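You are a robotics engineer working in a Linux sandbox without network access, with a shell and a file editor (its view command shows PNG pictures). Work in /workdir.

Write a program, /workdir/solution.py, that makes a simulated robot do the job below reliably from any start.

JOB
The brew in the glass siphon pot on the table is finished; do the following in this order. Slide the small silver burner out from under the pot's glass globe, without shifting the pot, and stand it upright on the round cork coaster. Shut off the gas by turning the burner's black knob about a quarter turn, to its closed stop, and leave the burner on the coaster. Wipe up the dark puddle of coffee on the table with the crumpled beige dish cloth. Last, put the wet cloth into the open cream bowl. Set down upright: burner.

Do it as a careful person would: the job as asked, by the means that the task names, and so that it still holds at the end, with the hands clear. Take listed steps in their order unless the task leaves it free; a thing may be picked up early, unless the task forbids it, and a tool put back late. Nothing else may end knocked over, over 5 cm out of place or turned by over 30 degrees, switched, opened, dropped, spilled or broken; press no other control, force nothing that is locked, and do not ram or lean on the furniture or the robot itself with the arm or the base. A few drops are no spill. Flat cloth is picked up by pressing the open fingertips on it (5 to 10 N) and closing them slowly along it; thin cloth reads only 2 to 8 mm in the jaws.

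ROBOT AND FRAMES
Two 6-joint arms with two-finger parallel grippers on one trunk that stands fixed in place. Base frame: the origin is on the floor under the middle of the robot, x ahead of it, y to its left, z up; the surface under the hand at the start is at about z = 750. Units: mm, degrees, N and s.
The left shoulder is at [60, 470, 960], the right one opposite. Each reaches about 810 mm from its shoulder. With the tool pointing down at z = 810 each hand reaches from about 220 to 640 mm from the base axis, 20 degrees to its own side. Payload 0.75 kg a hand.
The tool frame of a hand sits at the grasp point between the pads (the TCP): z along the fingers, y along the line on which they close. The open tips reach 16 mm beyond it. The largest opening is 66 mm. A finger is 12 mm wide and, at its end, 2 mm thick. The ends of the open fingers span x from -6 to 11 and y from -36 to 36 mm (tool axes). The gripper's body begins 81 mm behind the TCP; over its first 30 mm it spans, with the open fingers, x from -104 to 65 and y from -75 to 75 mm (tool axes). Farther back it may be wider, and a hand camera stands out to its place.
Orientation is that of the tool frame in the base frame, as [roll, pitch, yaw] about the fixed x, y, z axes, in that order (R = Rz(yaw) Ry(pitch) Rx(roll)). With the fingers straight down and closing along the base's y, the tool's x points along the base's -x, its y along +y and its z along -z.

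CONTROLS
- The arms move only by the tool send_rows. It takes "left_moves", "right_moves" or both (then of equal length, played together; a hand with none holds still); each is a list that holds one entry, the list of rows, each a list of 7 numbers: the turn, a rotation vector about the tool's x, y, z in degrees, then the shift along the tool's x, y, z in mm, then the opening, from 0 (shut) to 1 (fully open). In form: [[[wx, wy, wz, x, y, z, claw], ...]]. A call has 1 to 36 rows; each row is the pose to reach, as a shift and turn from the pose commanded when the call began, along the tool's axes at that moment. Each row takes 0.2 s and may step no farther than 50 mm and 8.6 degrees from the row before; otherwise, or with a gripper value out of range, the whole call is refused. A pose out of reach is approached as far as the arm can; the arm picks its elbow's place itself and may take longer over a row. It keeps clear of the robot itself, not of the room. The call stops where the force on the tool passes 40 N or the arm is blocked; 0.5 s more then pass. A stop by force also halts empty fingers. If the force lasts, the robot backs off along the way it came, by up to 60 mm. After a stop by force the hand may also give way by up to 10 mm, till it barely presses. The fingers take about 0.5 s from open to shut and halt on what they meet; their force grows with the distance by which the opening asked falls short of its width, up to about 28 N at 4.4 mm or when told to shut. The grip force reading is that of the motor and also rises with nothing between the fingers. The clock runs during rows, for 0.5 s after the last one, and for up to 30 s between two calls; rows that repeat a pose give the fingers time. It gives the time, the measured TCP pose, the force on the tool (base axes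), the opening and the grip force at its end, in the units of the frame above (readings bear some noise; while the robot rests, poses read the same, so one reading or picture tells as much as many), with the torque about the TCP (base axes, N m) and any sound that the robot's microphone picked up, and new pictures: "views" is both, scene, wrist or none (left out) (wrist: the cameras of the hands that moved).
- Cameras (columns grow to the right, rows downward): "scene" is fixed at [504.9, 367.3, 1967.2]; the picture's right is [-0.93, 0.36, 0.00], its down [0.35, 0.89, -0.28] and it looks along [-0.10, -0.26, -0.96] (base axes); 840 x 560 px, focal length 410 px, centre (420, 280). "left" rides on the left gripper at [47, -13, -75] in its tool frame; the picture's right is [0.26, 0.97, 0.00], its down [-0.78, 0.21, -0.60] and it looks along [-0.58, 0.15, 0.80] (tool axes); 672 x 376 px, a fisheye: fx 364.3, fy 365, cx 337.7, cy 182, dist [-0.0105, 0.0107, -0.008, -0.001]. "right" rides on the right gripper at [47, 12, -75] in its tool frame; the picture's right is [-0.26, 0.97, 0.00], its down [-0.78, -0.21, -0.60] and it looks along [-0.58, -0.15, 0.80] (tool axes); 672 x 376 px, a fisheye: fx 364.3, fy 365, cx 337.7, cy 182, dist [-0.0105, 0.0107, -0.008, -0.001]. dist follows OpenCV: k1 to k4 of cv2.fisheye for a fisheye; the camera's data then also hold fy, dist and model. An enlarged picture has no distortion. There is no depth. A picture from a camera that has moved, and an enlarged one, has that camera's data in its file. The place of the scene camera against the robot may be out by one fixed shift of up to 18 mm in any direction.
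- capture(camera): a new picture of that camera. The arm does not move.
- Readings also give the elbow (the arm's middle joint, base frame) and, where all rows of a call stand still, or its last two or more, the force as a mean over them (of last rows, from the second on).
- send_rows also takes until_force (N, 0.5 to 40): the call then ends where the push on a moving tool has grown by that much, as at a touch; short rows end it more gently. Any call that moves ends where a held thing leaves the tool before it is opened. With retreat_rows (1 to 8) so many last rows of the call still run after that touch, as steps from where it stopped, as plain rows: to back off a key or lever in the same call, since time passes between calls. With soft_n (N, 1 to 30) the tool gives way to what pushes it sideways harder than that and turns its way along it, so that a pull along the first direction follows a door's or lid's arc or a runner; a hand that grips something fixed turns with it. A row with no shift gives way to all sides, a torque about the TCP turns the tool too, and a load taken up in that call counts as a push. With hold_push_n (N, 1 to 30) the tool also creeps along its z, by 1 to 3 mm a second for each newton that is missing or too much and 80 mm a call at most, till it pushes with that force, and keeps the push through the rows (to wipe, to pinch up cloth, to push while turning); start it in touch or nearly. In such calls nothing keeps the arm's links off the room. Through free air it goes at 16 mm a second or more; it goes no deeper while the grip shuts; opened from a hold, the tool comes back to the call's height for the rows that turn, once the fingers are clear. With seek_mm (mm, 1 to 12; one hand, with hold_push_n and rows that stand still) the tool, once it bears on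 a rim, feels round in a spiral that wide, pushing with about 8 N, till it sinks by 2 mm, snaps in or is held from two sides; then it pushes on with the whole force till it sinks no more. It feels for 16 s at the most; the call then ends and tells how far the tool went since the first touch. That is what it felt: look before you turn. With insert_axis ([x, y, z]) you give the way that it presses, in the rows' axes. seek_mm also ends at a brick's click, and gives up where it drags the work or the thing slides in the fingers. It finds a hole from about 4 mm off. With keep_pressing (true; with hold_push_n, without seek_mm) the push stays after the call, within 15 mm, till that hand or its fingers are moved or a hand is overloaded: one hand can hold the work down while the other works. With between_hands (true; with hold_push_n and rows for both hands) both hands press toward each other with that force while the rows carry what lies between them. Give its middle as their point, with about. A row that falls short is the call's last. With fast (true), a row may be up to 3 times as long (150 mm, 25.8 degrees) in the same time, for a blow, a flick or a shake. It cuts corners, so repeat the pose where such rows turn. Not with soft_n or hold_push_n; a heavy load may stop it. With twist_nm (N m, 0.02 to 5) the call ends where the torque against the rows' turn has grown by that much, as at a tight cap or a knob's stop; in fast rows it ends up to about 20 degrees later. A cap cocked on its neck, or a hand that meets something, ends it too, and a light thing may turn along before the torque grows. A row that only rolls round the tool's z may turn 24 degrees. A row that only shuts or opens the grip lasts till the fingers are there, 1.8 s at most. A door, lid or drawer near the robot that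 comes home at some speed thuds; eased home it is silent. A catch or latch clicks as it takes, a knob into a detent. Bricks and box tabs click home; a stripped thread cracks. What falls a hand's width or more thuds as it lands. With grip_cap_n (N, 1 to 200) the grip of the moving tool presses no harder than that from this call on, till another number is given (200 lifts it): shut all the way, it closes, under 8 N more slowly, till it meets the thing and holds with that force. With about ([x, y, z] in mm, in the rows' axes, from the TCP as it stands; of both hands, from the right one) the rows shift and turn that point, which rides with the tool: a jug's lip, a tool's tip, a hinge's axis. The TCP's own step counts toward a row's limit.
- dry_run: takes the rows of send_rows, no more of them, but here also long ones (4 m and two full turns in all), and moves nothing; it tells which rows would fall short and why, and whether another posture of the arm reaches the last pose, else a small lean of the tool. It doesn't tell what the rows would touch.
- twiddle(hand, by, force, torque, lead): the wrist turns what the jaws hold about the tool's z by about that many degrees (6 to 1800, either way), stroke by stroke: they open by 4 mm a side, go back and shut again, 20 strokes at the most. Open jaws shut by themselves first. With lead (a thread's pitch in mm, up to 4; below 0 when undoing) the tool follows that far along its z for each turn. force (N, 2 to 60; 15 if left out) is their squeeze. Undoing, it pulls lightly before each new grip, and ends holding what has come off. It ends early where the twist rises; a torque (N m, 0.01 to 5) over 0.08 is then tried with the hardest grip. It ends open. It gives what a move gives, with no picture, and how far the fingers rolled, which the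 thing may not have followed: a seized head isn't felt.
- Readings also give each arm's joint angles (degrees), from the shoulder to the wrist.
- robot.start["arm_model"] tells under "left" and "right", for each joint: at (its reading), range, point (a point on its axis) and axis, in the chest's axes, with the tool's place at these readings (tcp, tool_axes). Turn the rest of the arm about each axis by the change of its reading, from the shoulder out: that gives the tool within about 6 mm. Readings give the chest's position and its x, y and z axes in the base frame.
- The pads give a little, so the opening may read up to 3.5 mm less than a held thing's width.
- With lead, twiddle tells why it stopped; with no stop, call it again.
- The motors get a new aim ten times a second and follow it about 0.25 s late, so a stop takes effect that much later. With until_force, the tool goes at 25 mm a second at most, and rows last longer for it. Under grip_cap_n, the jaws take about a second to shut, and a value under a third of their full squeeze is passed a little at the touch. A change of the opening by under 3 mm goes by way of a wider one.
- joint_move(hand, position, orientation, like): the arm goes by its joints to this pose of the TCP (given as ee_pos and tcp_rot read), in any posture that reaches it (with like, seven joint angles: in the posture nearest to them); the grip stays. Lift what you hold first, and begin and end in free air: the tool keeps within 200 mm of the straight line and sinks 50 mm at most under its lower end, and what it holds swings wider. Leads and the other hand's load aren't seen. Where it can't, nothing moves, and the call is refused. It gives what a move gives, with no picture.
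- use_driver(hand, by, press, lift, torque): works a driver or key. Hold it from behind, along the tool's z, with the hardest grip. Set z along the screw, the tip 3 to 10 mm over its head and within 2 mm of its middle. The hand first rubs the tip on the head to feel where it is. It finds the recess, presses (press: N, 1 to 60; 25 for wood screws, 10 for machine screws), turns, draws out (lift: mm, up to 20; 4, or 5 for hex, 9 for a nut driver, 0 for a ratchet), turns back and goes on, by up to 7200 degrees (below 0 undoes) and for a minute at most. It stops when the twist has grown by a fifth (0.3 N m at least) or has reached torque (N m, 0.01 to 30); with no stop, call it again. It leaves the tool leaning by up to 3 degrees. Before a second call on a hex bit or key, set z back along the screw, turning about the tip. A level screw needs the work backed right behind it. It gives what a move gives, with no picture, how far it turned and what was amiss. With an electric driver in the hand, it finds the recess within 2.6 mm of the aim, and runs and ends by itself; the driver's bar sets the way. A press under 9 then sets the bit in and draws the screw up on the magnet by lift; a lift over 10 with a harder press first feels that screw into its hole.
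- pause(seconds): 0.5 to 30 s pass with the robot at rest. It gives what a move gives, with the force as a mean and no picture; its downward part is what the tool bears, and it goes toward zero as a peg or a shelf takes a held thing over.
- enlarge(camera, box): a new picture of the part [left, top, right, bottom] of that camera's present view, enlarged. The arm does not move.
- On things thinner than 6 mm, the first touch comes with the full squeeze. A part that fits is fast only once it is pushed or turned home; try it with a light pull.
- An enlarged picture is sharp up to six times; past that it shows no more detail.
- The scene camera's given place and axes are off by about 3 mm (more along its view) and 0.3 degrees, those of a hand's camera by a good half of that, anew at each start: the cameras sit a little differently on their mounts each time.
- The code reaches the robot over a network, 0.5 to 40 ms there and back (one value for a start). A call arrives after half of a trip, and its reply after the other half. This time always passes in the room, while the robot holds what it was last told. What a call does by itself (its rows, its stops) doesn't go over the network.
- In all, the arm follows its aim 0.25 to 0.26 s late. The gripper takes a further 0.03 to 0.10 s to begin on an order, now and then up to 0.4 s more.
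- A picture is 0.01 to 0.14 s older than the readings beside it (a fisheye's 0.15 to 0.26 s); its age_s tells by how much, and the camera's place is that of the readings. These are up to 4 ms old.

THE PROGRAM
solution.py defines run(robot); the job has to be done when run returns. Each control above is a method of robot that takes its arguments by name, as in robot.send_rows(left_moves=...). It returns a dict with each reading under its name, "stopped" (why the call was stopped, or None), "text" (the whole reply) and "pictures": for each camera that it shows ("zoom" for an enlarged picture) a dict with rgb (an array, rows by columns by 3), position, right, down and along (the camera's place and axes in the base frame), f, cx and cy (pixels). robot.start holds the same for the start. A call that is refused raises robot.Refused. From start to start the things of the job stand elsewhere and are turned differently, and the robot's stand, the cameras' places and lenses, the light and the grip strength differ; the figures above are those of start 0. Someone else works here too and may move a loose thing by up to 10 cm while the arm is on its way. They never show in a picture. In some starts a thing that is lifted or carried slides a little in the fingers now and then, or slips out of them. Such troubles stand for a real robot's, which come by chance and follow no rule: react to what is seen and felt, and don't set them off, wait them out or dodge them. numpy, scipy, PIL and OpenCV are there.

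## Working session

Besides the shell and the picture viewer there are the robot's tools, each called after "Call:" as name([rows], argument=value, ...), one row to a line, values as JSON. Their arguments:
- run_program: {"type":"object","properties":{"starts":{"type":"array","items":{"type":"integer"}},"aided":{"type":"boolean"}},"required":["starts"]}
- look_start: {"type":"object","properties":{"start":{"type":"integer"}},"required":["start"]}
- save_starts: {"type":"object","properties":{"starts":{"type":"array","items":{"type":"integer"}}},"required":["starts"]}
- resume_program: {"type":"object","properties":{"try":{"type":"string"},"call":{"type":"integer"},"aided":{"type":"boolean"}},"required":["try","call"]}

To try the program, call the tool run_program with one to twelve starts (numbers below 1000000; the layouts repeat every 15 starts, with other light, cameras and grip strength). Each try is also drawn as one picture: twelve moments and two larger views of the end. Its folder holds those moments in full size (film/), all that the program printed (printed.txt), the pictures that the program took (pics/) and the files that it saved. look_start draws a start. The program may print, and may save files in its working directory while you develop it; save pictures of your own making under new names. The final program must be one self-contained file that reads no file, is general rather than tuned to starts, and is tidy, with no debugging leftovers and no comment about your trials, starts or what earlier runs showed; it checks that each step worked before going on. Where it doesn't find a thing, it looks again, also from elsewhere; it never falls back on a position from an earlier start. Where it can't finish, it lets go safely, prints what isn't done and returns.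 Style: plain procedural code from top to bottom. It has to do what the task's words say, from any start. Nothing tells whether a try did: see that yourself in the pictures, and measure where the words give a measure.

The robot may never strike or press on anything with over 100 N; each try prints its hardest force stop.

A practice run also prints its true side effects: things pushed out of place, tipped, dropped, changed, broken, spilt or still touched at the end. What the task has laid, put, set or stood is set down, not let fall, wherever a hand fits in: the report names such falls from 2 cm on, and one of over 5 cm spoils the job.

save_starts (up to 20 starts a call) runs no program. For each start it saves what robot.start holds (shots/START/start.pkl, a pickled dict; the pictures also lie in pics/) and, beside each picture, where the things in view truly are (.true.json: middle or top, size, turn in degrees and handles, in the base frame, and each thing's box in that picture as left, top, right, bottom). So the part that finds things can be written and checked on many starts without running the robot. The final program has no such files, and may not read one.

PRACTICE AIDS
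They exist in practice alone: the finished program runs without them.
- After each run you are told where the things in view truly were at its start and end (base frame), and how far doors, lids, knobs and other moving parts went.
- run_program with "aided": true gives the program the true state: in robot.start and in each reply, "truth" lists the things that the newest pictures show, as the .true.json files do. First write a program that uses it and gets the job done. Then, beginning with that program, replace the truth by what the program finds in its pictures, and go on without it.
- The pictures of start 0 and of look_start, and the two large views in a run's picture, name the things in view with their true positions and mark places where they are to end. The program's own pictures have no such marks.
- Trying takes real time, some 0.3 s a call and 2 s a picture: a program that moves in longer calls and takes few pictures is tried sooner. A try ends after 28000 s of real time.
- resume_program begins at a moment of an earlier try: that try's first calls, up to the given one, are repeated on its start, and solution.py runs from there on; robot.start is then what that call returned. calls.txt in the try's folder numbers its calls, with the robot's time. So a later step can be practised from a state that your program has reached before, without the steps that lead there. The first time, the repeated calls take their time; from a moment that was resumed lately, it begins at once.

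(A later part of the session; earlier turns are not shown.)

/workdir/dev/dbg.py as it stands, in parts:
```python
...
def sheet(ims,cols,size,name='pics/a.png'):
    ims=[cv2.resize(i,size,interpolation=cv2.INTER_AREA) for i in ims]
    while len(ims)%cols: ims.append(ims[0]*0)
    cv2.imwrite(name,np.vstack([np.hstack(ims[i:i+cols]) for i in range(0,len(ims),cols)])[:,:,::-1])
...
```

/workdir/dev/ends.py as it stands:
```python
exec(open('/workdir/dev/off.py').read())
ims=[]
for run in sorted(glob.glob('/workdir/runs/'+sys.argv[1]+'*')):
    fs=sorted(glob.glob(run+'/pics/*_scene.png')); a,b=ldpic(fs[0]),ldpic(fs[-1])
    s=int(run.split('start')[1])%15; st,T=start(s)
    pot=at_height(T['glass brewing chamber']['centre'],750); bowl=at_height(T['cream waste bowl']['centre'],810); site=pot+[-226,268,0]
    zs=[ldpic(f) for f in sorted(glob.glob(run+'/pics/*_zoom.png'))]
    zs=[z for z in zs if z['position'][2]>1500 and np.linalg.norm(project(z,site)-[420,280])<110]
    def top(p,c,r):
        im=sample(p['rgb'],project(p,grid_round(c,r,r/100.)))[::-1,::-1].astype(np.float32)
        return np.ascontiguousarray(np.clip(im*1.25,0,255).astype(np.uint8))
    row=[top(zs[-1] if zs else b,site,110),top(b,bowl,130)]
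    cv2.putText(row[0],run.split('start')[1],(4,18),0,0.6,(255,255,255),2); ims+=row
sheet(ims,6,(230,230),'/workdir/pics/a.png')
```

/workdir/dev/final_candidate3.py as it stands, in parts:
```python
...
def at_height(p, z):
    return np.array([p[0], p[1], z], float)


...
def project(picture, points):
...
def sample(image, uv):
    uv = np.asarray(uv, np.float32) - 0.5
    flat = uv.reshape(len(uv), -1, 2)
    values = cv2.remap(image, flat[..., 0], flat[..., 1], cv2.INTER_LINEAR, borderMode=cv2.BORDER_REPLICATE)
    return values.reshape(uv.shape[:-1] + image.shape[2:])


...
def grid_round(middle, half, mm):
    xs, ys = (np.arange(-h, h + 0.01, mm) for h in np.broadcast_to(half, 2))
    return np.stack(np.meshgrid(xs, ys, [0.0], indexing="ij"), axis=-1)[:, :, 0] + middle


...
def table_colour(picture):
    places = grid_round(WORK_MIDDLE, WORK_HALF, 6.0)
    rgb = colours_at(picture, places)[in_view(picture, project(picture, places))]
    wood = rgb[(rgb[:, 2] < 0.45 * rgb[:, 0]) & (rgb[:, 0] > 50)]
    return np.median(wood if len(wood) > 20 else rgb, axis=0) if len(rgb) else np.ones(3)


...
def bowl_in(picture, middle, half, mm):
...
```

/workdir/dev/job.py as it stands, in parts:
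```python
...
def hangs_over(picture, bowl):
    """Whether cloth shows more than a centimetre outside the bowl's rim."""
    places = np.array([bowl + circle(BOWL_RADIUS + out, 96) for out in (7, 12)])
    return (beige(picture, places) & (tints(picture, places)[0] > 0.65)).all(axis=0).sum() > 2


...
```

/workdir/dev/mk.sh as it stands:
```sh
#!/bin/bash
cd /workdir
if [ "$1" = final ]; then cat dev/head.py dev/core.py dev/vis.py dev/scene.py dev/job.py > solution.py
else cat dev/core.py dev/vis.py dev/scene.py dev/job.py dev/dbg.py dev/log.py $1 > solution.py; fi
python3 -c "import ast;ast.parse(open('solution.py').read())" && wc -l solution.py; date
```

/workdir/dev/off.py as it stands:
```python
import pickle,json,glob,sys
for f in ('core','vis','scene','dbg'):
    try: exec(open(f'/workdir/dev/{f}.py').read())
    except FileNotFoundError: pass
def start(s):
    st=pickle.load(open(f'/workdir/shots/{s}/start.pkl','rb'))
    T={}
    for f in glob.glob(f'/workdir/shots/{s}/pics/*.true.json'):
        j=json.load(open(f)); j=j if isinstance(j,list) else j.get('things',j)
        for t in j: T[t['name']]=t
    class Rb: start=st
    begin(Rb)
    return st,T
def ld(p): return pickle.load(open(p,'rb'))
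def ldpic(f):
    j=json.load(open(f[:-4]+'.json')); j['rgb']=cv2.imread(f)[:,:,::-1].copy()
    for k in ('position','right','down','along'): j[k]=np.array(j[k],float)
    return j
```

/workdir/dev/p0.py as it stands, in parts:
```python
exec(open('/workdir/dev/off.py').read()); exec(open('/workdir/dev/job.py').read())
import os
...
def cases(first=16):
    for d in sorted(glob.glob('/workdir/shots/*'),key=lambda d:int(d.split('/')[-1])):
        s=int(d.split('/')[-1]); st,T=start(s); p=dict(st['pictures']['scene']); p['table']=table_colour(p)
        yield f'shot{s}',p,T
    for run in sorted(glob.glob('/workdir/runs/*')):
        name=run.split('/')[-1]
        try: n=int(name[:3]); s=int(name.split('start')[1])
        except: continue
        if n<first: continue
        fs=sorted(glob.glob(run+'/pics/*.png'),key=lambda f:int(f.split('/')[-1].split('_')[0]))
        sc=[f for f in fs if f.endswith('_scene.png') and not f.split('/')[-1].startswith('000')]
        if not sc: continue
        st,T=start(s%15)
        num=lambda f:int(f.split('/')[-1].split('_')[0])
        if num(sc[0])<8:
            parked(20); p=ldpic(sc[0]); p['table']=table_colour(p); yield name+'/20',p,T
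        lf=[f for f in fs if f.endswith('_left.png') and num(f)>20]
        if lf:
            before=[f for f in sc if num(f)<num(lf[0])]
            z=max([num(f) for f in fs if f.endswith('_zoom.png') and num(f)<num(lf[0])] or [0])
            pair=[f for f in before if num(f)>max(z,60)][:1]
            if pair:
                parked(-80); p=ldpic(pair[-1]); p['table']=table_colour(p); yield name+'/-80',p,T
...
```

View /workdir/pics/a.png

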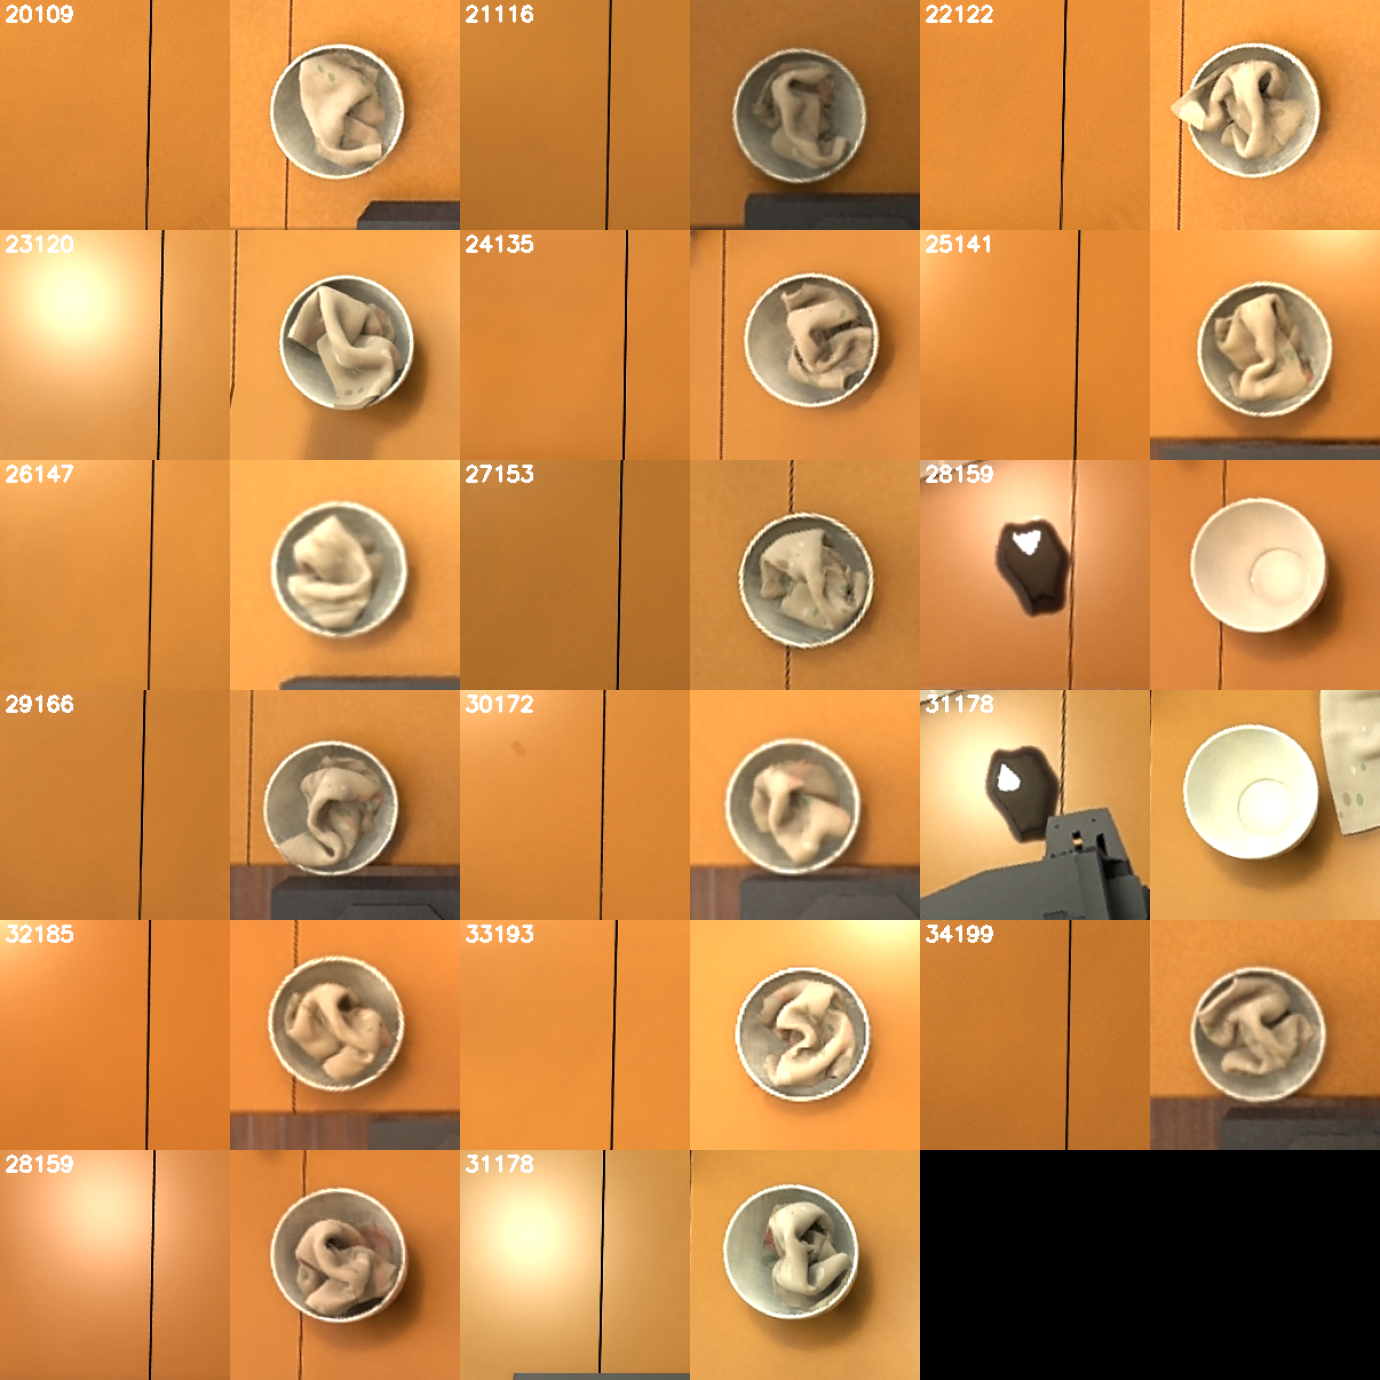

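```bash
cd /workdir; cat > dev/x4.py <<'EOF'

# ---- test hook: skip the burner; the wiping reports being blocked while the cloth is down on the table
burner_to_coaster=lambda *a: None
shut_gas=lambda *a: None
_gl=glide
def glide(hand,poses,*a,**k):
    r=_gl(hand,poses,*a,**k)
    return False if len(poses)==30 and k.get('free') is False else r
EOF
dev/mk.sh dev/x4.py
```

```text
1636 solution.py
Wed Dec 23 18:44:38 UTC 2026
```

Call:
run_program(starts=[4])

```text
start 4: the program ran to its end; ended at 119 s after 68 calls; force stops 0; side effects: none; picture: runs/036_start4/film.png
truly, at the start (base frame, mm): butane burner middle [530.0, 80.0, 792.0], turned -180.0 degrees; coaster middle [312.0, 4.0, 753.0], turned -138.0 degrees; beige dish cloth middle [496.0, 439.0, 761.0], its own corners [[521.0, 416.0, 753.0], [459.0, 305.0, 754.0], [369.0, 523.0, 754.0], [605.0, 538.0, 755.0]], 68% lying open; cream waste bowl middle [358.0, 684.0, 784.0], turned 120.0 degrees; glass brewing chamber middle [530.0, 80.0, 979.0], turned 180.0 degrees; paper towel middle [421.0, -183.0, 753.0], its own corners [[538.0, -154.0, 752.0], [342.0, -105.0, 760.0], [311.0, -215.0, 751.0], [514.0, -265.0, 751.0]], 93% lying open; smoked plastic grounds cup middle [259.0, -271.0, 778.0], turned 172.0 degrees; black chamber stand middle [438.0, -214.0, 786.0], turned -180.0 degrees; igniter button middle [530.0, 47.0, 795.0], slid to -0.0 (shut 0.0, open 4.0); bamboo stirring paddle middle [477.0, -196.0, 772.0], turned 142.0 degrees; glass siphon pot middle [554.0, 80.0, 850.0], turned 180.0 degrees; black coffee scoop middle [370.0, -280.0, 756.0], turned 142.0 degrees
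truly, at the end (base frame, mm): butane burner middle [530.0, 80.0, 792.0], turned -180.0 degrees; coaster middle [312.0, 4.0, 753.0], turned -138.0 degrees; beige dish cloth middle [349.0, 680.0, 791.0], its own corners [[356.0, 697.0, 762.0], [337.0, 667.0, 760.0], [272.0, 670.0, 827.0], [374.0, 708.0, 760.0]], 19% lying open; cream waste bowl middle [358.0, 684.0, 784.0], turned 120.0 degrees; black coffee scoop middle [370.0, -280.0, 756.0], turned 142.0 degrees; black chamber stand middle [438.0, -214.0, 786.0], turned -180.0 degrees; mug middle [550.0, 800.0, 797.0], turned -160.0 degrees; bamboo stirring paddle middle [477.0, -196.0, 772.0], turned 142.0 degrees; smoked plastic grounds cup middle [259.0, -271.0, 778.0], turned 172.0 degrees; paper towel middle [421.0, -183.0, 753.0], its own corners [[538.0, -154.0, 752.0], [342.0, -105.0, 760.0], [311.0, -215.0, 751.0], [514.0, -265.0, 751.0]], 93% lying open; teaspoon middle [490.0, 930.0, 757.0], turned -10.0 degrees; mug middle [700.0, 780.0, 797.0], turned 150.0 degrees
truly, parts that move: igniter button slides from 0 (shut) to 4 (open) mm: -0 at the start, -0 to -0 on the way, -0 at the end; gas knob turns from 0 (shut) to 120 (open) degrees: 90 at the start, 90 to 90 on the way, 90 at the end
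Stopping: something is in the way of the wiping. Not done: puddle wiped up; cloth into the bowl; burner left on the coaster.
```

```bash
cd /workdir; dev/mk.sh final; cmp solution.py dev/final_candidate3.py && md5sum solution.py; python3 -m pyflakes solution.py 2>&1 | head
```

```text
1568 solution.py
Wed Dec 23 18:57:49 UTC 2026
d6410696334cee002a69bc76598bb0db  solution.py
python3.13: No module named pyflakes
```

Call:
run_program(starts=[40005,41011,42017,43023,44029,45035,46041,47047])

```text
start 40005: the program ran to its end; ended at 309 s after 186 calls; force stops 0; side effects: none; picture: runs/037_start40005/film.png
truly, at the start (base frame, mm): butane burner middle [530.0, 30.0, 792.0], turned 180.0 degrees; coaster middle [347.0, -11.0, 753.0], turned -107.0 degrees; gas knob middle [530.0, 67.0, 789.0], turned to 90.0 degrees (shut 0.0, open 120.0); beige dish cloth middle [496.0, 388.0, 761.0], its own corners [[522.0, 366.0, 753.0], [460.0, 255.0, 754.0], [369.0, 473.0, 754.0], [605.0, 487.0, 755.0]], 68% lying open; cream waste bowl middle [405.0, 573.0, 784.0], turned 5.0 degrees; glass brewing chamber middle [530.0, 30.0, 979.0], turned 180.0 degrees; igniter button middle [530.0, -3.0, 795.0], slid to -0.0 (shut 0.0, open 4.0); paper towel middle [421.0, -234.0, 753.0], its own corners [[538.0, -204.0, 752.0], [342.0, -155.0, 760.0], [310.0, -265.0, 751.0], [514.0, -315.0, 751.0]], 93% lying open; glass siphon pot middle [554.0, 30.0, 850.0], turned 180.0 degrees; bamboo stirring paddle middle [477.0, -246.0, 772.0], turned 142.0 degrees; black chamber stand middle [438.0, -264.0, 786.0], turned 180.0 degrees; black coffee scoop middle [370.0, -330.0, 756.0], turned 142.0 degrees; smoked plastic grounds cup middle [259.0, -321.0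, 778.0], turned 172.0 degrees
truly, at the end (base frame, mm): butane burner middle [347.0, -2.0, 798.0], turned -164.0 degrees; coaster middle [346.0, -5.0, 753.0], turned -107.0 degrees; gas knob middle [337.0, 34.0, 795.0], turned to -0.0 degrees (shut 0.0, open 120.0); beige dish cloth middle [406.0, 578.0, 789.0], its own corners [[421.0, 545.0, 761.0], [382.0, 553.0, 763.0], [373.0, 588.0, 765.0], [420.0, 610.0, 771.0]], 19% lying open; cream waste bowl middle [405.0, 573.0, 784.0], turned 5.0 degrees; black chamber stand middle [438.0, -264.0, 786.0], turned 180.0 degrees; black coffee scoop middle [370.0, -330.0, 756.0], turned 142.0 degrees; bamboo stirring paddle middle [477.0, -246.0, 772.0], turned 142.0 degrees; paper towel middle [421.0, -234.0, 753.0], its own corners [[538.0, -204.0, 752.0], [342.0, -155.0, 760.0], [310.0, -265.0, 751.0], [514.0, -315.0, 751.0]], 93% lying open; smoked plastic grounds cup middle [259.0, -321.0, 778.0], turned 172.0 degrees; igniter button middle [356.0, -34.0, 801.0], slid to -0.0 (shut 0.0, open 4.0); glass brewing chamber middle [530.0, 30.0, 979.0], turned 180.0 degrees
truly, parts that move: gas knob turns from 0 (shut) to 120 (open) degrees: 90 at the start, -0 to 90 on the way, -0 at the end; igniter button slides from 0 (shut) to 4 (open) mm: -0 at the start, -0 to -0 on the way, -0 at the end
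The job is done.

start 41011: the program ran to its end; ended at 312 s after 192 calls; force stops 0; side effects: none; picture: runs/037_start41011/film.png
truly, at the start (base frame, mm): butane burner middle [580.0, -20.0, 792.0], turned 180.0 degrees; coaster middle [419.0, -97.0, 753.0], turned -51.0 degrees; gas knob middle [580.0, 17.0, 789.0], turned to 90.0 degrees (shut 0.0, open 120.0); beige dish cloth middle [546.0, 338.0, 761.0], its own corners [[571.0, 316.0, 753.0], [510.0, 205.0, 754.0], [419.0, 423.0, 754.0], [655.0, 437.0, 755.0]], 68% lying open; cream waste bowl middle [287.0, 493.0, 784.0], turned -166.0 degrees; glass brewing chamber middle [580.0, -20.0, 979.0], turned 180.0 degrees; paper towel middle [471.0, -284.0, 753.0], its own corners [[588.0, -254.0, 752.0], [392.0, -205.0, 760.0], [360.0, -315.0, 751.0], [564.0, -365.0, 751.0]], 93% lying open; black chamber stand middle [488.0, -314.0, 786.0], turned 180.0 degrees; bamboo stirring paddle middle [527.0, -296.0, 772.0], turned 142.0 degrees; smoked plastic grounds cup middle [309.0, -371.0, 778.0], turned 172.0 degrees; black coffee scoop middle [420.0, -380.0, 756.0], turned 142.0 degrees; igniter button middle [580.0, -53.0, 795.0], slid to -0.0 (shut 0.0, open 4.0); glass siphon pot middle [604.0, -20.0, 850.0], turned 180.0 degrees
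truly, at the end (base frame, mm): butane burner middle [416.0, -92.0, 798.0], turned -153.0 degrees; coaster middle [416.0, -94.0, 753.0], turned -52.0 degrees; gas knob middle [399.0, -59.0, 795.0], turned to -0.0 degrees (shut 0.0, open 120.0); beige dish cloth middle [294.0, 495.0, 791.0], its own corners [[293.0, 490.0, 760.0], [266.0, 511.0, 760.0], [261.0, 475.0, 761.0], [309.0, 482.0, 761.0]], 18% lying open; cream waste bowl middle [287.0, 493.0, 784.0], turned -166.0 degrees; black coffee scoop middle [420.0, -380.0, 756.0], turned 142.0 degrees; black chamber stand middle [488.0, -314.0, 786.0], turned 180.0 degrees; bamboo stirring paddle middle [527.0, -296.0, 772.0], turned 142.0 degrees; smoked plastic grounds cup middle [309.0, -371.0, 778.0], turned 172.0 degrees; paper towel middle [471.0, -284.0, 753.0], its own corners [[588.0, -254.0, 752.0], [392.0, -205.0, 760.0], [360.0, -315.0, 751.0], [564.0, -365.0, 751.0]], 93% lying open; igniter button middle [431.0, -122.0, 801.0], slid to -0.0 (shut 0.0, open 4.0); glass brewing chamber middle [580.0, -20.0, 979.0], turned 180.0 degrees
truly, parts that move: gas knob turns from 0 (shut) to 120 (open) degrees: 90 at the start, -0 to 90 on the way, -0 at the end; igniter button slides from 0 (shut) to 4 (open) mm: -0 at the start, -0 to -0 on the way, -0 at the end
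The job is done.

start 42017: the program ran to its end; ended at 303 s after 180 calls; force stops 0; side effects: none; picture: runs/037_start42017/film.png
truly, at the start (base frame, mm): butane burner middle [530.0, 30.0, 792.0], turned 180.0 degrees; coaster middle [389.0, 6.0, 753.0], turned -73.0 degrees; gas knob middle [530.0, 67.0, 789.0], turned to 90.0 degrees (shut 0.0, open 120.0); beige dish cloth middle [496.0, 388.0, 761.0], its own corners [[522.0, 366.0, 753.0], [460.0, 255.0, 754.0], [369.0, 473.0, 754.0], [605.0, 487.0, 755.0]], 68% lying open; cream waste bowl middle [302.0, 542.0, 784.0], turned 4.0 degrees; glass brewing chamber middle [530.0, 30.0, 979.0], turned 180.0 degrees; glass siphon pot middle [554.0, 30.0, 850.0], turned 180.0 degrees; igniter button middle [530.0, -3.0, 795.0], slid to -0.0 (shut 0.0, open 4.0); paper towel middle [421.0, -234.0, 753.0], its own corners [[538.0, -204.0, 752.0], [342.0, -155.0, 760.0], [310.0, -265.0, 751.0], [514.0, -315.0, 751.0]], 93% lying open; bamboo stirring paddle middle [477.0, -246.0, 772.0], turned 142.0 degrees; black chamber stand middle [438.0, -264.0, 786.0], turned 180.0 degrees; smoked plastic grounds cup middle [259.0, -321.0, 778.0], turned 172.0 degrees; black coffee scoop middle [370.0, -330.0, 756.0], turned 142.0 degrees
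truly, at the end (base frame, mm): butane burner middle [386.0, 9.0, 798.0], turned -152.0 degrees; coaster middle [389.0, 8.0, 753.0], turned -72.0 degrees; gas knob middle [369.0, 42.0, 795.0], turned to -0.0 degrees (shut 0.0, open 120.0); beige dish cloth middle [309.0, 546.0, 791.0], its own corners [[301.0, 541.0, 761.0], [274.0, 543.0, 760.0], [251.0, 524.0, 783.0], [313.0, 564.0, 761.0]], 17% lying open; cream waste bowl middle [302.0, 542.0, 784.0], turned 4.0 degrees; black chamber stand middle [438.0, -264.0, 786.0], turned 180.0 degrees; black coffee scoop middle [370.0, -330.0, 756.0], turned 142.0 degrees; bamboo stirring paddle middle [477.0, -246.0, 772.0], turned 142.0 degrees; paper towel middle [421.0, -234.0, 753.0], its own corners [[538.0, -204.0, 752.0], [342.0, -155.0, 760.0], [310.0, -265.0, 751.0], [514.0, -315.0, 751.0]], 93% lying open; smoked plastic grounds cup middle [259.0, -321.0, 778.0], turned 172.0 degrees; igniter button middle [402.0, -20.0, 801.0], slid to -0.0 (shut 0.0, open 4.0); glass brewing chamber middle [530.0, 30.0, 979.0], turned 180.0 degrees
truly, parts that move: gas knob turns from 0 (shut) to 120 (open) degrees: 90 at the start, -0 to 90 on the way, -0 at the end; igniter button slides from 0 (shut) to 4 (open) mm: -0 at the start, -0 to -0 on the way, -0 at the end
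The job is done.

start 43023: the program ran to its end; ended at 382 s after 235 calls; force stops 0; side effects: none; picture: runs/037_start43023/film.png
truly, at the start (base frame, mm): butane burner middle [530.0, 30.0, 792.0], turned 180.0 degrees; coaster middle [262.0, -79.0, 753.0], turned 7.0 degrees; gas knob middle [530.0, 67.0, 789.0], turned to 90.0 degrees (shut 0.0, open 120.0); beige dish cloth middle [496.0, 388.0, 761.0], its own corners [[522.0, 366.0, 753.0], [460.0, 255.0, 754.0], [369.0, 473.0, 754.0], [605.0, 487.0, 755.0]], 68% lying open; cream waste bowl middle [330.0, 669.0, 784.0], turned 87.0 degrees; glass brewing chamber middle [530.0, 30.0, 979.0], turned 180.0 degrees; glass siphon pot middle [554.0, 30.0, 850.0], turned 180.0 degrees; igniter button middle [530.0, -3.0, 795.0], slid to -0.0 (shut 0.0, open 4.0); paper towel middle [421.0, -234.0, 753.0], its own corners [[538.0, -204.0, 752.0], [342.0, -155.0, 760.0], [310.0, -265.0, 751.0], [514.0, -315.0, 751.0]], 93% lying open; bamboo stirring paddle middle [477.0, -246.0, 772.0], turned 142.0 degrees; black chamber stand middle [438.0, -264.0, 786.0], turned 180.0 degrees; smoked plastic grounds cup middle [259.0, -321.0, 778.0], turned 172.0 degrees; black coffee scoop middle [370.0, -330.0, 756.0], turned 142.0 degrees
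truly, at the end (base frame, mm): butane burner middle [257.0, -70.0, 798.0], turned 152.0 degrees; coaster middle [262.0, -74.0, 753.0], turned 6.0 degrees; gas knob middle [275.0, -37.0, 795.0], turned to -0.0 degrees (shut 0.0, open 120.0); beige dish cloth middle [328.0, 667.0, 789.0], its own corners [[340.0, 638.0, 761.0], [321.0, 649.0, 761.0], [307.0, 694.0, 764.0], [314.0, 697.0, 762.0]], 19% lying open; cream waste bowl middle [330.0, 669.0, 784.0], turned 87.0 degrees; black chamber stand middle [438.0, -264.0, 786.0], turned 180.0 degrees; black coffee scoop middle [370.0, -330.0, 756.0], turned 142.0 degrees; bamboo stirring paddle middle [477.0, -246.0, 772.0], turned 142.0 degrees; paper towel middle [421.0, -234.0, 753.0], its own corners [[538.0, -204.0, 752.0], [342.0, -155.0, 760.0], [310.0, -265.0, 751.0], [514.0, -315.0, 751.0]], 93% lying open; smoked plastic grounds cup middle [259.0, -321.0, 778.0], turned 172.0 degrees; igniter button middle [241.0, -99.0, 801.0], slid to -0.0 (shut 0.0, open 4.0); glass brewing chamber middle [530.0, 30.0, 979.0], turned 180.0 degrees
truly, parts that move: gas knob turns from 0 (shut) to 120 (open) degrees: 90 at the start, -0 to 90 on the way, -0 at the end; igniter button slides from 0 (shut) to 4 (open) mm: -0 at the start, -0 to -0 on the way, -0 at the end
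The job is done.

start 44029: the program ran to its end; ended at 383 s after 234 calls; force stops 0; side effects: none; picture: runs/037_start44029/film.png
truly, at the start (base frame, mm): butane burner middle [530.0, 80.0, 792.0], turned 180.0 degrees; coaster middle [312.0, 4.0, 753.0], turned -139.0 degrees; gas knob middle [530.0, 117.0, 789.0], turned to 90.0 degrees (shut 0.0, open 120.0); beige dish cloth middle [496.0, 438.0, 761.0], its own corners [[522.0, 416.0, 753.0], [460.0, 305.0, 754.0], [369.0, 523.0, 754.0], [605.0, 537.0, 755.0]], 68% lying open; cream waste bowl middle [358.0, 684.0, 784.0], turned 120.0 degrees; glass brewing chamber middle [530.0, 80.0, 979.0], turned 180.0 degrees; igniter button middle [530.0, 47.0, 795.0], slid to -0.0 (shut 0.0, open 4.0); glass siphon pot middle [554.0, 80.0, 850.0], turned 180.0 degrees; paper towel middle [421.0, -184.0, 753.0], its own corners [[538.0, -154.0, 752.0], [342.0, -105.0, 760.0], [311.0, -215.0, 751.0], [514.0, -265.0, 751.0]], 93% lying open; bamboo stirring paddle middle [477.0, -196.0, 772.0], turned 142.0 degrees; black chamber stand middle [438.0, -214.0, 786.0], turned 180.0 degrees; black coffee scoop middle [370.0, -280.0, 756.0], turned 142.0 degrees; smoked plastic grounds cup middle [259.0, -271.0, 778.0], turned 172.0 degrees
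truly, at the end (base frame, mm): butane burner middle [311.0, -4.0, 798.0], turned 179.0 degrees; coaster middle [311.0, -3.0, 753.0], turned -138.0 degrees; gas knob middle [311.0, 33.0, 795.0], turned to -0.0 degrees (shut 0.0, open 120.0); beige dish cloth middle [360.0, 686.0, 790.0], its own corners [[364.0, 672.0, 761.0], [338.0, 655.0, 763.0], [325.0, 689.0, 764.0], [362.0, 711.0, 761.0]], 17% lying open; cream waste bowl middle [358.0, 684.0, 784.0], turned 120.0 degrees; black coffee scoop middle [370.0, -280.0, 756.0], turned 142.0 degrees; black chamber stand middle [438.0, -214.0, 786.0], turned 180.0 degrees; bamboo stirring paddle middle [477.0, -196.0, 772.0], turned 142.0 degrees; smoked plastic grounds cup middle [259.0, -271.0, 778.0], turned 172.0 degrees; paper towel middle [421.0, -184.0, 753.0], its own corners [[538.0, -154.0, 752.0], [342.0, -105.0, 760.0], [311.0, -215.0, 751.0], [514.0, -265.0, 751.0]], 93% lying open; igniter button middle [310.0, -37.0, 801.0], slid to -0.0 (shut 0.0, open 4.0); glass brewing chamber middle [530.0, 80.0, 979.0], turned 180.0 degrees
truly, parts that move: gas knob turns from 0 (shut) to 120 (open) degrees: 90 at the start, -0 to 90 on the way, -0 at the end; igniter button slides from 0 (shut) to 4 (open) mm: -0 at the start, -0 to -0 on the way, -0 at the end
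The job is done.

start 45035: the program ran to its end; ended at 528 s after 323 calls; force stops 0; side effects: none; picture: runs/037_start45035/film.png
truly, at the start (base frame, mm): butane burner middle [580.0, 80.0, 792.0], turned 180.0 degrees; coaster middle [289.0, 31.0, 753.0], turned 161.0 degrees; gas knob middle [580.0, 117.0, 789.0], turned to 90.0 degrees (shut 0.0, open 120.0); beige dish cloth middle [546.0, 438.0, 761.0], its own corners [[572.0, 416.0, 753.0], [510.0, 305.0, 754.0], [419.0, 523.0, 754.0], [655.0, 537.0, 755.0]], 68% lying open; cream waste bowl middle [340.0, 602.0, 784.0], turned 67.0 degrees; glass brewing chamber middle [580.0, 80.0, 979.0], turned 180.0 degrees; igniter button middle [580.0, 47.0, 795.0], slid to -0.0 (shut 0.0, open 4.0); paper towel middle [471.0, -184.0, 753.0], its own corners [[588.0, -154.0, 752.0], [392.0, -105.0, 760.0], [361.0, -215.0, 751.0], [564.0, -265.0, 751.0]], 93% lying open; glass siphon pot middle [604.0, 80.0, 850.0], turned 180.0 degrees; bamboo stirring paddle middle [527.0, -196.0, 772.0], turned 142.0 degrees; black chamber stand middle [488.0, -214.0, 786.0], turned 180.0 degrees; smoked plastic grounds cup middle [309.0, -271.0, 778.0], turned 172.0 degrees; black coffee scoop middle [420.0, -280.0, 756.0], turned 142.0 degrees
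truly, at the end (base frame, mm): butane burner middle [294.0, 36.0, 798.0], turned 176.0 degrees; coaster middle [294.0, 34.0, 753.0], turned 160.0 degrees; gas knob middle [297.0, 73.0, 795.0], turned to 0.0 degrees (shut 0.0, open 120.0); beige dish cloth middle [347.0, 610.0, 795.0], its own corners [[328.0, 606.0, 760.0], [304.0, 615.0, 777.0], [304.0, 593.0, 767.0], [364.0, 619.0, 767.0]], 17% lying open; cream waste bowl middle [340.0, 602.0, 784.0], turned 67.0 degrees; black coffee scoop middle [420.0, -280.0, 756.0], turned 142.0 degrees; black chamber stand middle [488.0, -214.0, 786.0], turned 180.0 degrees; smoked plastic grounds cup middle [309.0, -271.0, 778.0], turned 172.0 degrees; bamboo stirring paddle middle [527.0, -196.0, 772.0], turned 142.0 degrees; paper towel middle [471.0, -184.0, 753.0], its own corners [[588.0, -154.0, 752.0], [392.0, -105.0, 760.0], [361.0, -215.0, 751.0], [564.0, -265.0, 751.0]], 93% lying open; igniter button middle [292.0, 3.0, 801.0], slid to -0.0 (shut 0.0, open 4.0)
truly, parts that move: gas knob turns from 0 (shut) to 120 (open) degrees: 90 at the start, -0 to 90 on the way, 0 at the end; igniter button slides from 0 (shut) to 4 (open) mm: -0 at the start, -0 to -0 on the way, -0 at the end
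The job is done.

start 46041: the program ran to its end; ended at 421 s after 252 calls; force stops 0; side effects: none; picture: runs/037_start46041/film.png
truly, at the start (base frame, mm): butane burner middle [580.0, -20.0, 792.0], turned -180.0 degrees; coaster middle [262.0, -116.0, 753.0], turned -44.0 degrees; gas knob middle [580.0, 17.0, 789.0], turned to 90.0 degrees (shut 0.0, open 120.0); beige dish cloth middle [546.0, 339.0, 761.0], its own corners [[571.0, 316.0, 753.0], [509.0, 205.0, 754.0], [419.0, 423.0, 754.0], [655.0, 438.0, 755.0]], 68% lying open; cream waste bowl middle [264.0, 542.0, 784.0], turned 2.0 degrees; glass brewing chamber middle [580.0, -20.0, 979.0], turned 180.0 degrees; glass siphon pot middle [604.0, -20.0, 850.0], turned 180.0 degrees; igniter button middle [580.0, -53.0, 795.0], slid to -0.0 (shut 0.0, open 4.0); smoked plastic grounds cup middle [309.0, -371.0, 778.0], turned 172.0 degrees; paper towel middle [471.0, -283.0, 753.0], its own corners [[588.0, -254.0, 752.0], [392.0, -205.0, 760.0], [361.0, -315.0, 751.0], [564.0, -365.0, 751.0]], 93% lying open; black chamber stand middle [488.0, -314.0, 786.0], turned -180.0 degrees; black coffee scoop middle [420.0, -380.0, 756.0], turned 142.0 degrees; bamboo stirring paddle middle [527.0, -296.0, 772.0], turned 142.0 degrees
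truly, at the end (base frame, mm): butane burner middle [254.0, -125.0, 798.0], turned 148.0 degrees; coaster middle [252.0, -127.0, 753.0], turned -45.0 degrees; gas knob middle [273.0, -93.0, 795.0], turned to -0.0 degrees (shut 0.0, open 120.0); beige dish cloth middle [262.0, 546.0, 787.0], its own corners [[287.0, 539.0, 761.0], [235.0, 555.0, 760.0], [244.0, 516.0, 763.0], [277.0, 551.0, 761.0]], 17% lying open; cream waste bowl middle [264.0, 542.0, 784.0], turned 2.0 degrees; black coffee scoop middle [420.0, -380.0, 756.0], turned 142.0 degrees; black chamber stand middle [488.0, -314.0, 786.0], turned -180.0 degrees; bamboo stirring paddle middle [527.0, -296.0, 772.0], turned 142.0 degrees; smoked plastic grounds cup middle [309.0, -371.0, 778.0], turned 172.0 degrees; paper towel middle [471.0, -283.0, 753.0], its own corners [[588.0, -254.0, 752.0], [392.0, -205.0, 760.0], [361.0, -315.0, 751.0], [564.0, -365.0, 751.0]], 93% lying open; igniter button middle [236.0, -153.0, 801.0], slid to -0.0 (shut 0.0, open 4.0); glass brewing chamber middle [580.0, -20.0, 979.0], turned 180.0 degrees
truly, parts that move: gas knob turns from 0 (shut) to 120 (open) degrees: 90 at the start, -0 to 90 on the way, -0 at the end; igniter button slides from 0 (shut) to 4 (open) mm: -0 at the start, -0 to -0 on the way, -0 at the end
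The job is done.

start 47047: the program ran to its end; ended at 333 s after 200 calls; force stops 0; side effects: none; picture: runs/037_start47047/film.png
truly, at the start (base frame, mm): butane burner middle [580.0, 30.0, 792.0], turned -180.0 degrees; coaster middle [438.0, -20.0, 753.0], turned 125.0 degrees; gas knob middle [580.0, 67.0, 789.0], turned to 90.0 degrees (shut 0.0, open 120.0); beige dish cloth middle [546.0, 389.0, 761.0], its own corners [[571.0, 366.0, 753.0], [509.0, 255.0, 754.0], [419.0, 473.0, 754.0], [655.0, 488.0, 755.0]], 68% lying open; cream waste bowl middle [259.0, 548.0, 784.0], turned 75.0 degrees; glass brewing chamber middle [580.0, 30.0, 979.0], turned 180.0 degrees; paper towel middle [471.0, -233.0, 753.0], its own corners [[588.0, -204.0, 752.0], [392.0, -155.0, 760.0], [361.0, -265.0, 751.0], [564.0, -315.0, 751.0]], 93% lying open; smoked plastic grounds cup middle [309.0, -321.0, 778.0], turned 172.0 degrees; black chamber stand middle [488.0, -264.0, 786.0], turned -180.0 degrees; bamboo stirring paddle middle [527.0, -246.0, 772.0], turned 142.0 degrees; black coffee scoop middle [420.0, -330.0, 756.0], turned 142.0 degrees; igniter button middle [580.0, -3.0, 795.0], slid to -0.0 (shut 0.0, open 4.0); glass siphon pot middle [604.0, 30.0, 850.0], turned 180.0 degrees
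truly, at the end (base frame, mm): butane burner middle [442.0, -9.0, 798.0], turned -143.0 degrees; coaster middle [439.0, -14.0, 753.0], turned 124.0 degrees; gas knob middle [420.0, 21.0, 795.0], turned to 0.0 degrees (shut 0.0, open 120.0); beige dish cloth middle [259.0, 561.0, 792.0], its own corners [[276.0, 539.0, 760.0], [264.0, 537.0, 760.0], [237.0, 575.0, 764.0], [280.0, 624.0, 783.0]], 20% lying open; cream waste bowl middle [259.0, 548.0, 784.0], turned 75.0 degrees; black coffee scoop middle [420.0, -330.0, 756.0], turned 142.0 degrees; black chamber stand middle [488.0, -264.0, 786.0], turned -180.0 degrees; smoked plastic grounds cup middle [309.0, -321.0, 778.0], turned 172.0 degrees; bamboo stirring paddle middle [527.0, -246.0, 772.0], turned 142.0 degrees; paper towel middle [471.0, -233.0, 753.0], its own corners [[588.0, -204.0, 752.0], [392.0, -155.0, 760.0], [361.0, -265.0, 751.0], [564.0, -315.0, 751.0]], 93% lying open; igniter button middle [462.0, -35.0, 801.0], slid to -0.0 (shut 0.0, open 4.0)
truly, parts that move: gas knob turns from 0 (shut) to 120 (open) degrees: 90 at the start, -0 to 90 on the way, 0 at the end; igniter button slides from 0 (shut) to 4 (open) mm: -0 at the start, -0 to -0 on the way, -0 at the end
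The job is done.
```

```bash
cd /workdir; python3 dev/ends.py 037; cat > dev/seq.py <<'EOF'
import sys,glob,re
for run in sorted(glob.glob('/workdir/runs/'+sys.argv[1]+'*')):
    t={int(l.split()[0]):float(l.split()[1]) for l in open(run+'/calls.txt') if l.split()[0].isdigit()}
    fs=sorted(glob.glob(run+'/pics/*.png'),key=lambda f:int(f.split('/')[-1].split('_')[0]))
    out=[]
    for f in fs:
        n,k=f.split('/')[-1][:-4].split('_')
        if k!='zoom' and int(n): out.append(f'{int(n)}{k[0]}')
    print(run.split('start')[1],len(t),' '.join(out))
EOF
python3 dev/seq.py 037
```

```text
40005 186 6s 8s 36s 129s 131s 133l 137l 216s
41011 192 6s 8s 43s 136s 138s 140l 144l 224s
42017 180 6s 8s 39s 127s 129s 131l 135l 210s
43023 235 6s 8s 40s 90s 187s 189s 191l 194l 269s
44029 234 6s 8s 51s 103s 189s 191s 193l 196l 268s
45035 323 6s 8s 37s 85s 127s 210s 212s 214l 217l 290s 293s 326s 329s 363s
46041 252 6s 8s 38s 84s 111s 205s 207s 209l 212l 286s
47047 200 6s 8s 42s 149s 151s 153l 156l 232s
```

View /workdir/pics/a.png

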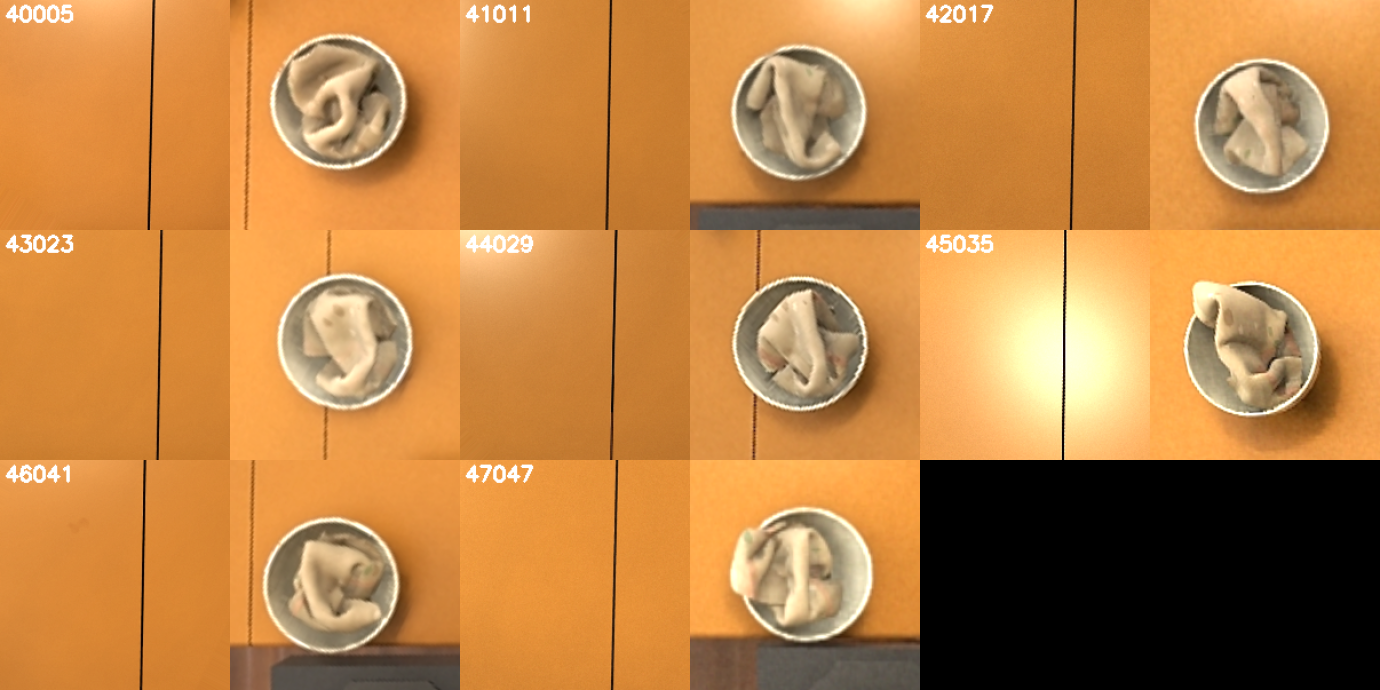

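View /workdir/runs/037_start45035/film.png

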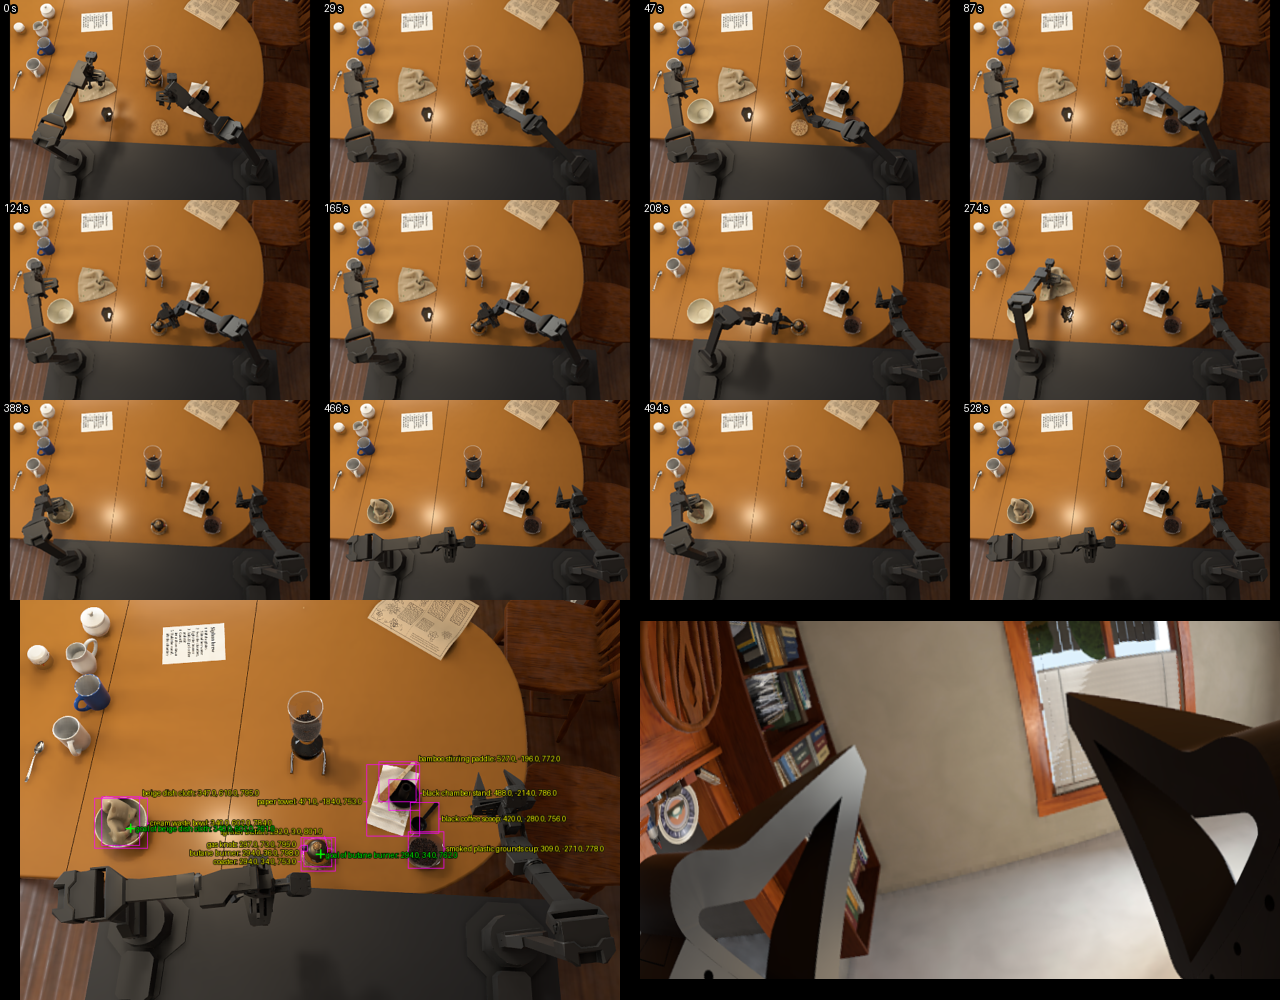

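```bash
cd /workdir; cat > dev/h4.py <<'EOF'
exec(open('/workdir/dev/off.py').read()); exec(open('/workdir/dev/job.py').read())
ims=[]
for name in sys.argv[1:]:
    run=glob.glob('/workdir/runs/'+name)[0]; s=int(run.split('start')[1])%15; st,T=start(s); bowl=at_height(T['cream waste bowl']['centre'],818)
    num=lambda f:int(f.split('/')[-1].split('_')[0])
    fs=sorted(glob.glob(run+'/pics/*.png'),key=num); lf=max(num(f) for f in fs if f.endswith('_left.png'))
    for f in fs:
        if num(f)>lf+40 and f.endswith('_scene.png'):
            g=f.replace('%03d_scene'%num(f),'%03d_zoom'%(num(f)+1))
            p=ldpic(f); tb=table_colour(p); p['table']=tb; b,_=bowl_in(p,bowl,30,2.0)
            if g in fs: p=ldpic(g); p['table']=tb
            im=np.ascontiguousarray(np.clip(sample(p['rgb'],project(p,grid_round(b,120,1.0))),0,255).astype(np.uint8)[::-1,::-1])
            cv2.putText(im,run.split('start')[1]+' %d %s'%(num(f),hangs_over(p,b)),(3,14),0,0.5,(255,255,255),1); ims.append(im)
sheet(ims,5,(260,260),'/workdir/pics/a.png')
EOF
python3 dev/h4.py 037_start45035 030_start20109 037_start47047 030_start22122
```

```text
(no output)
```

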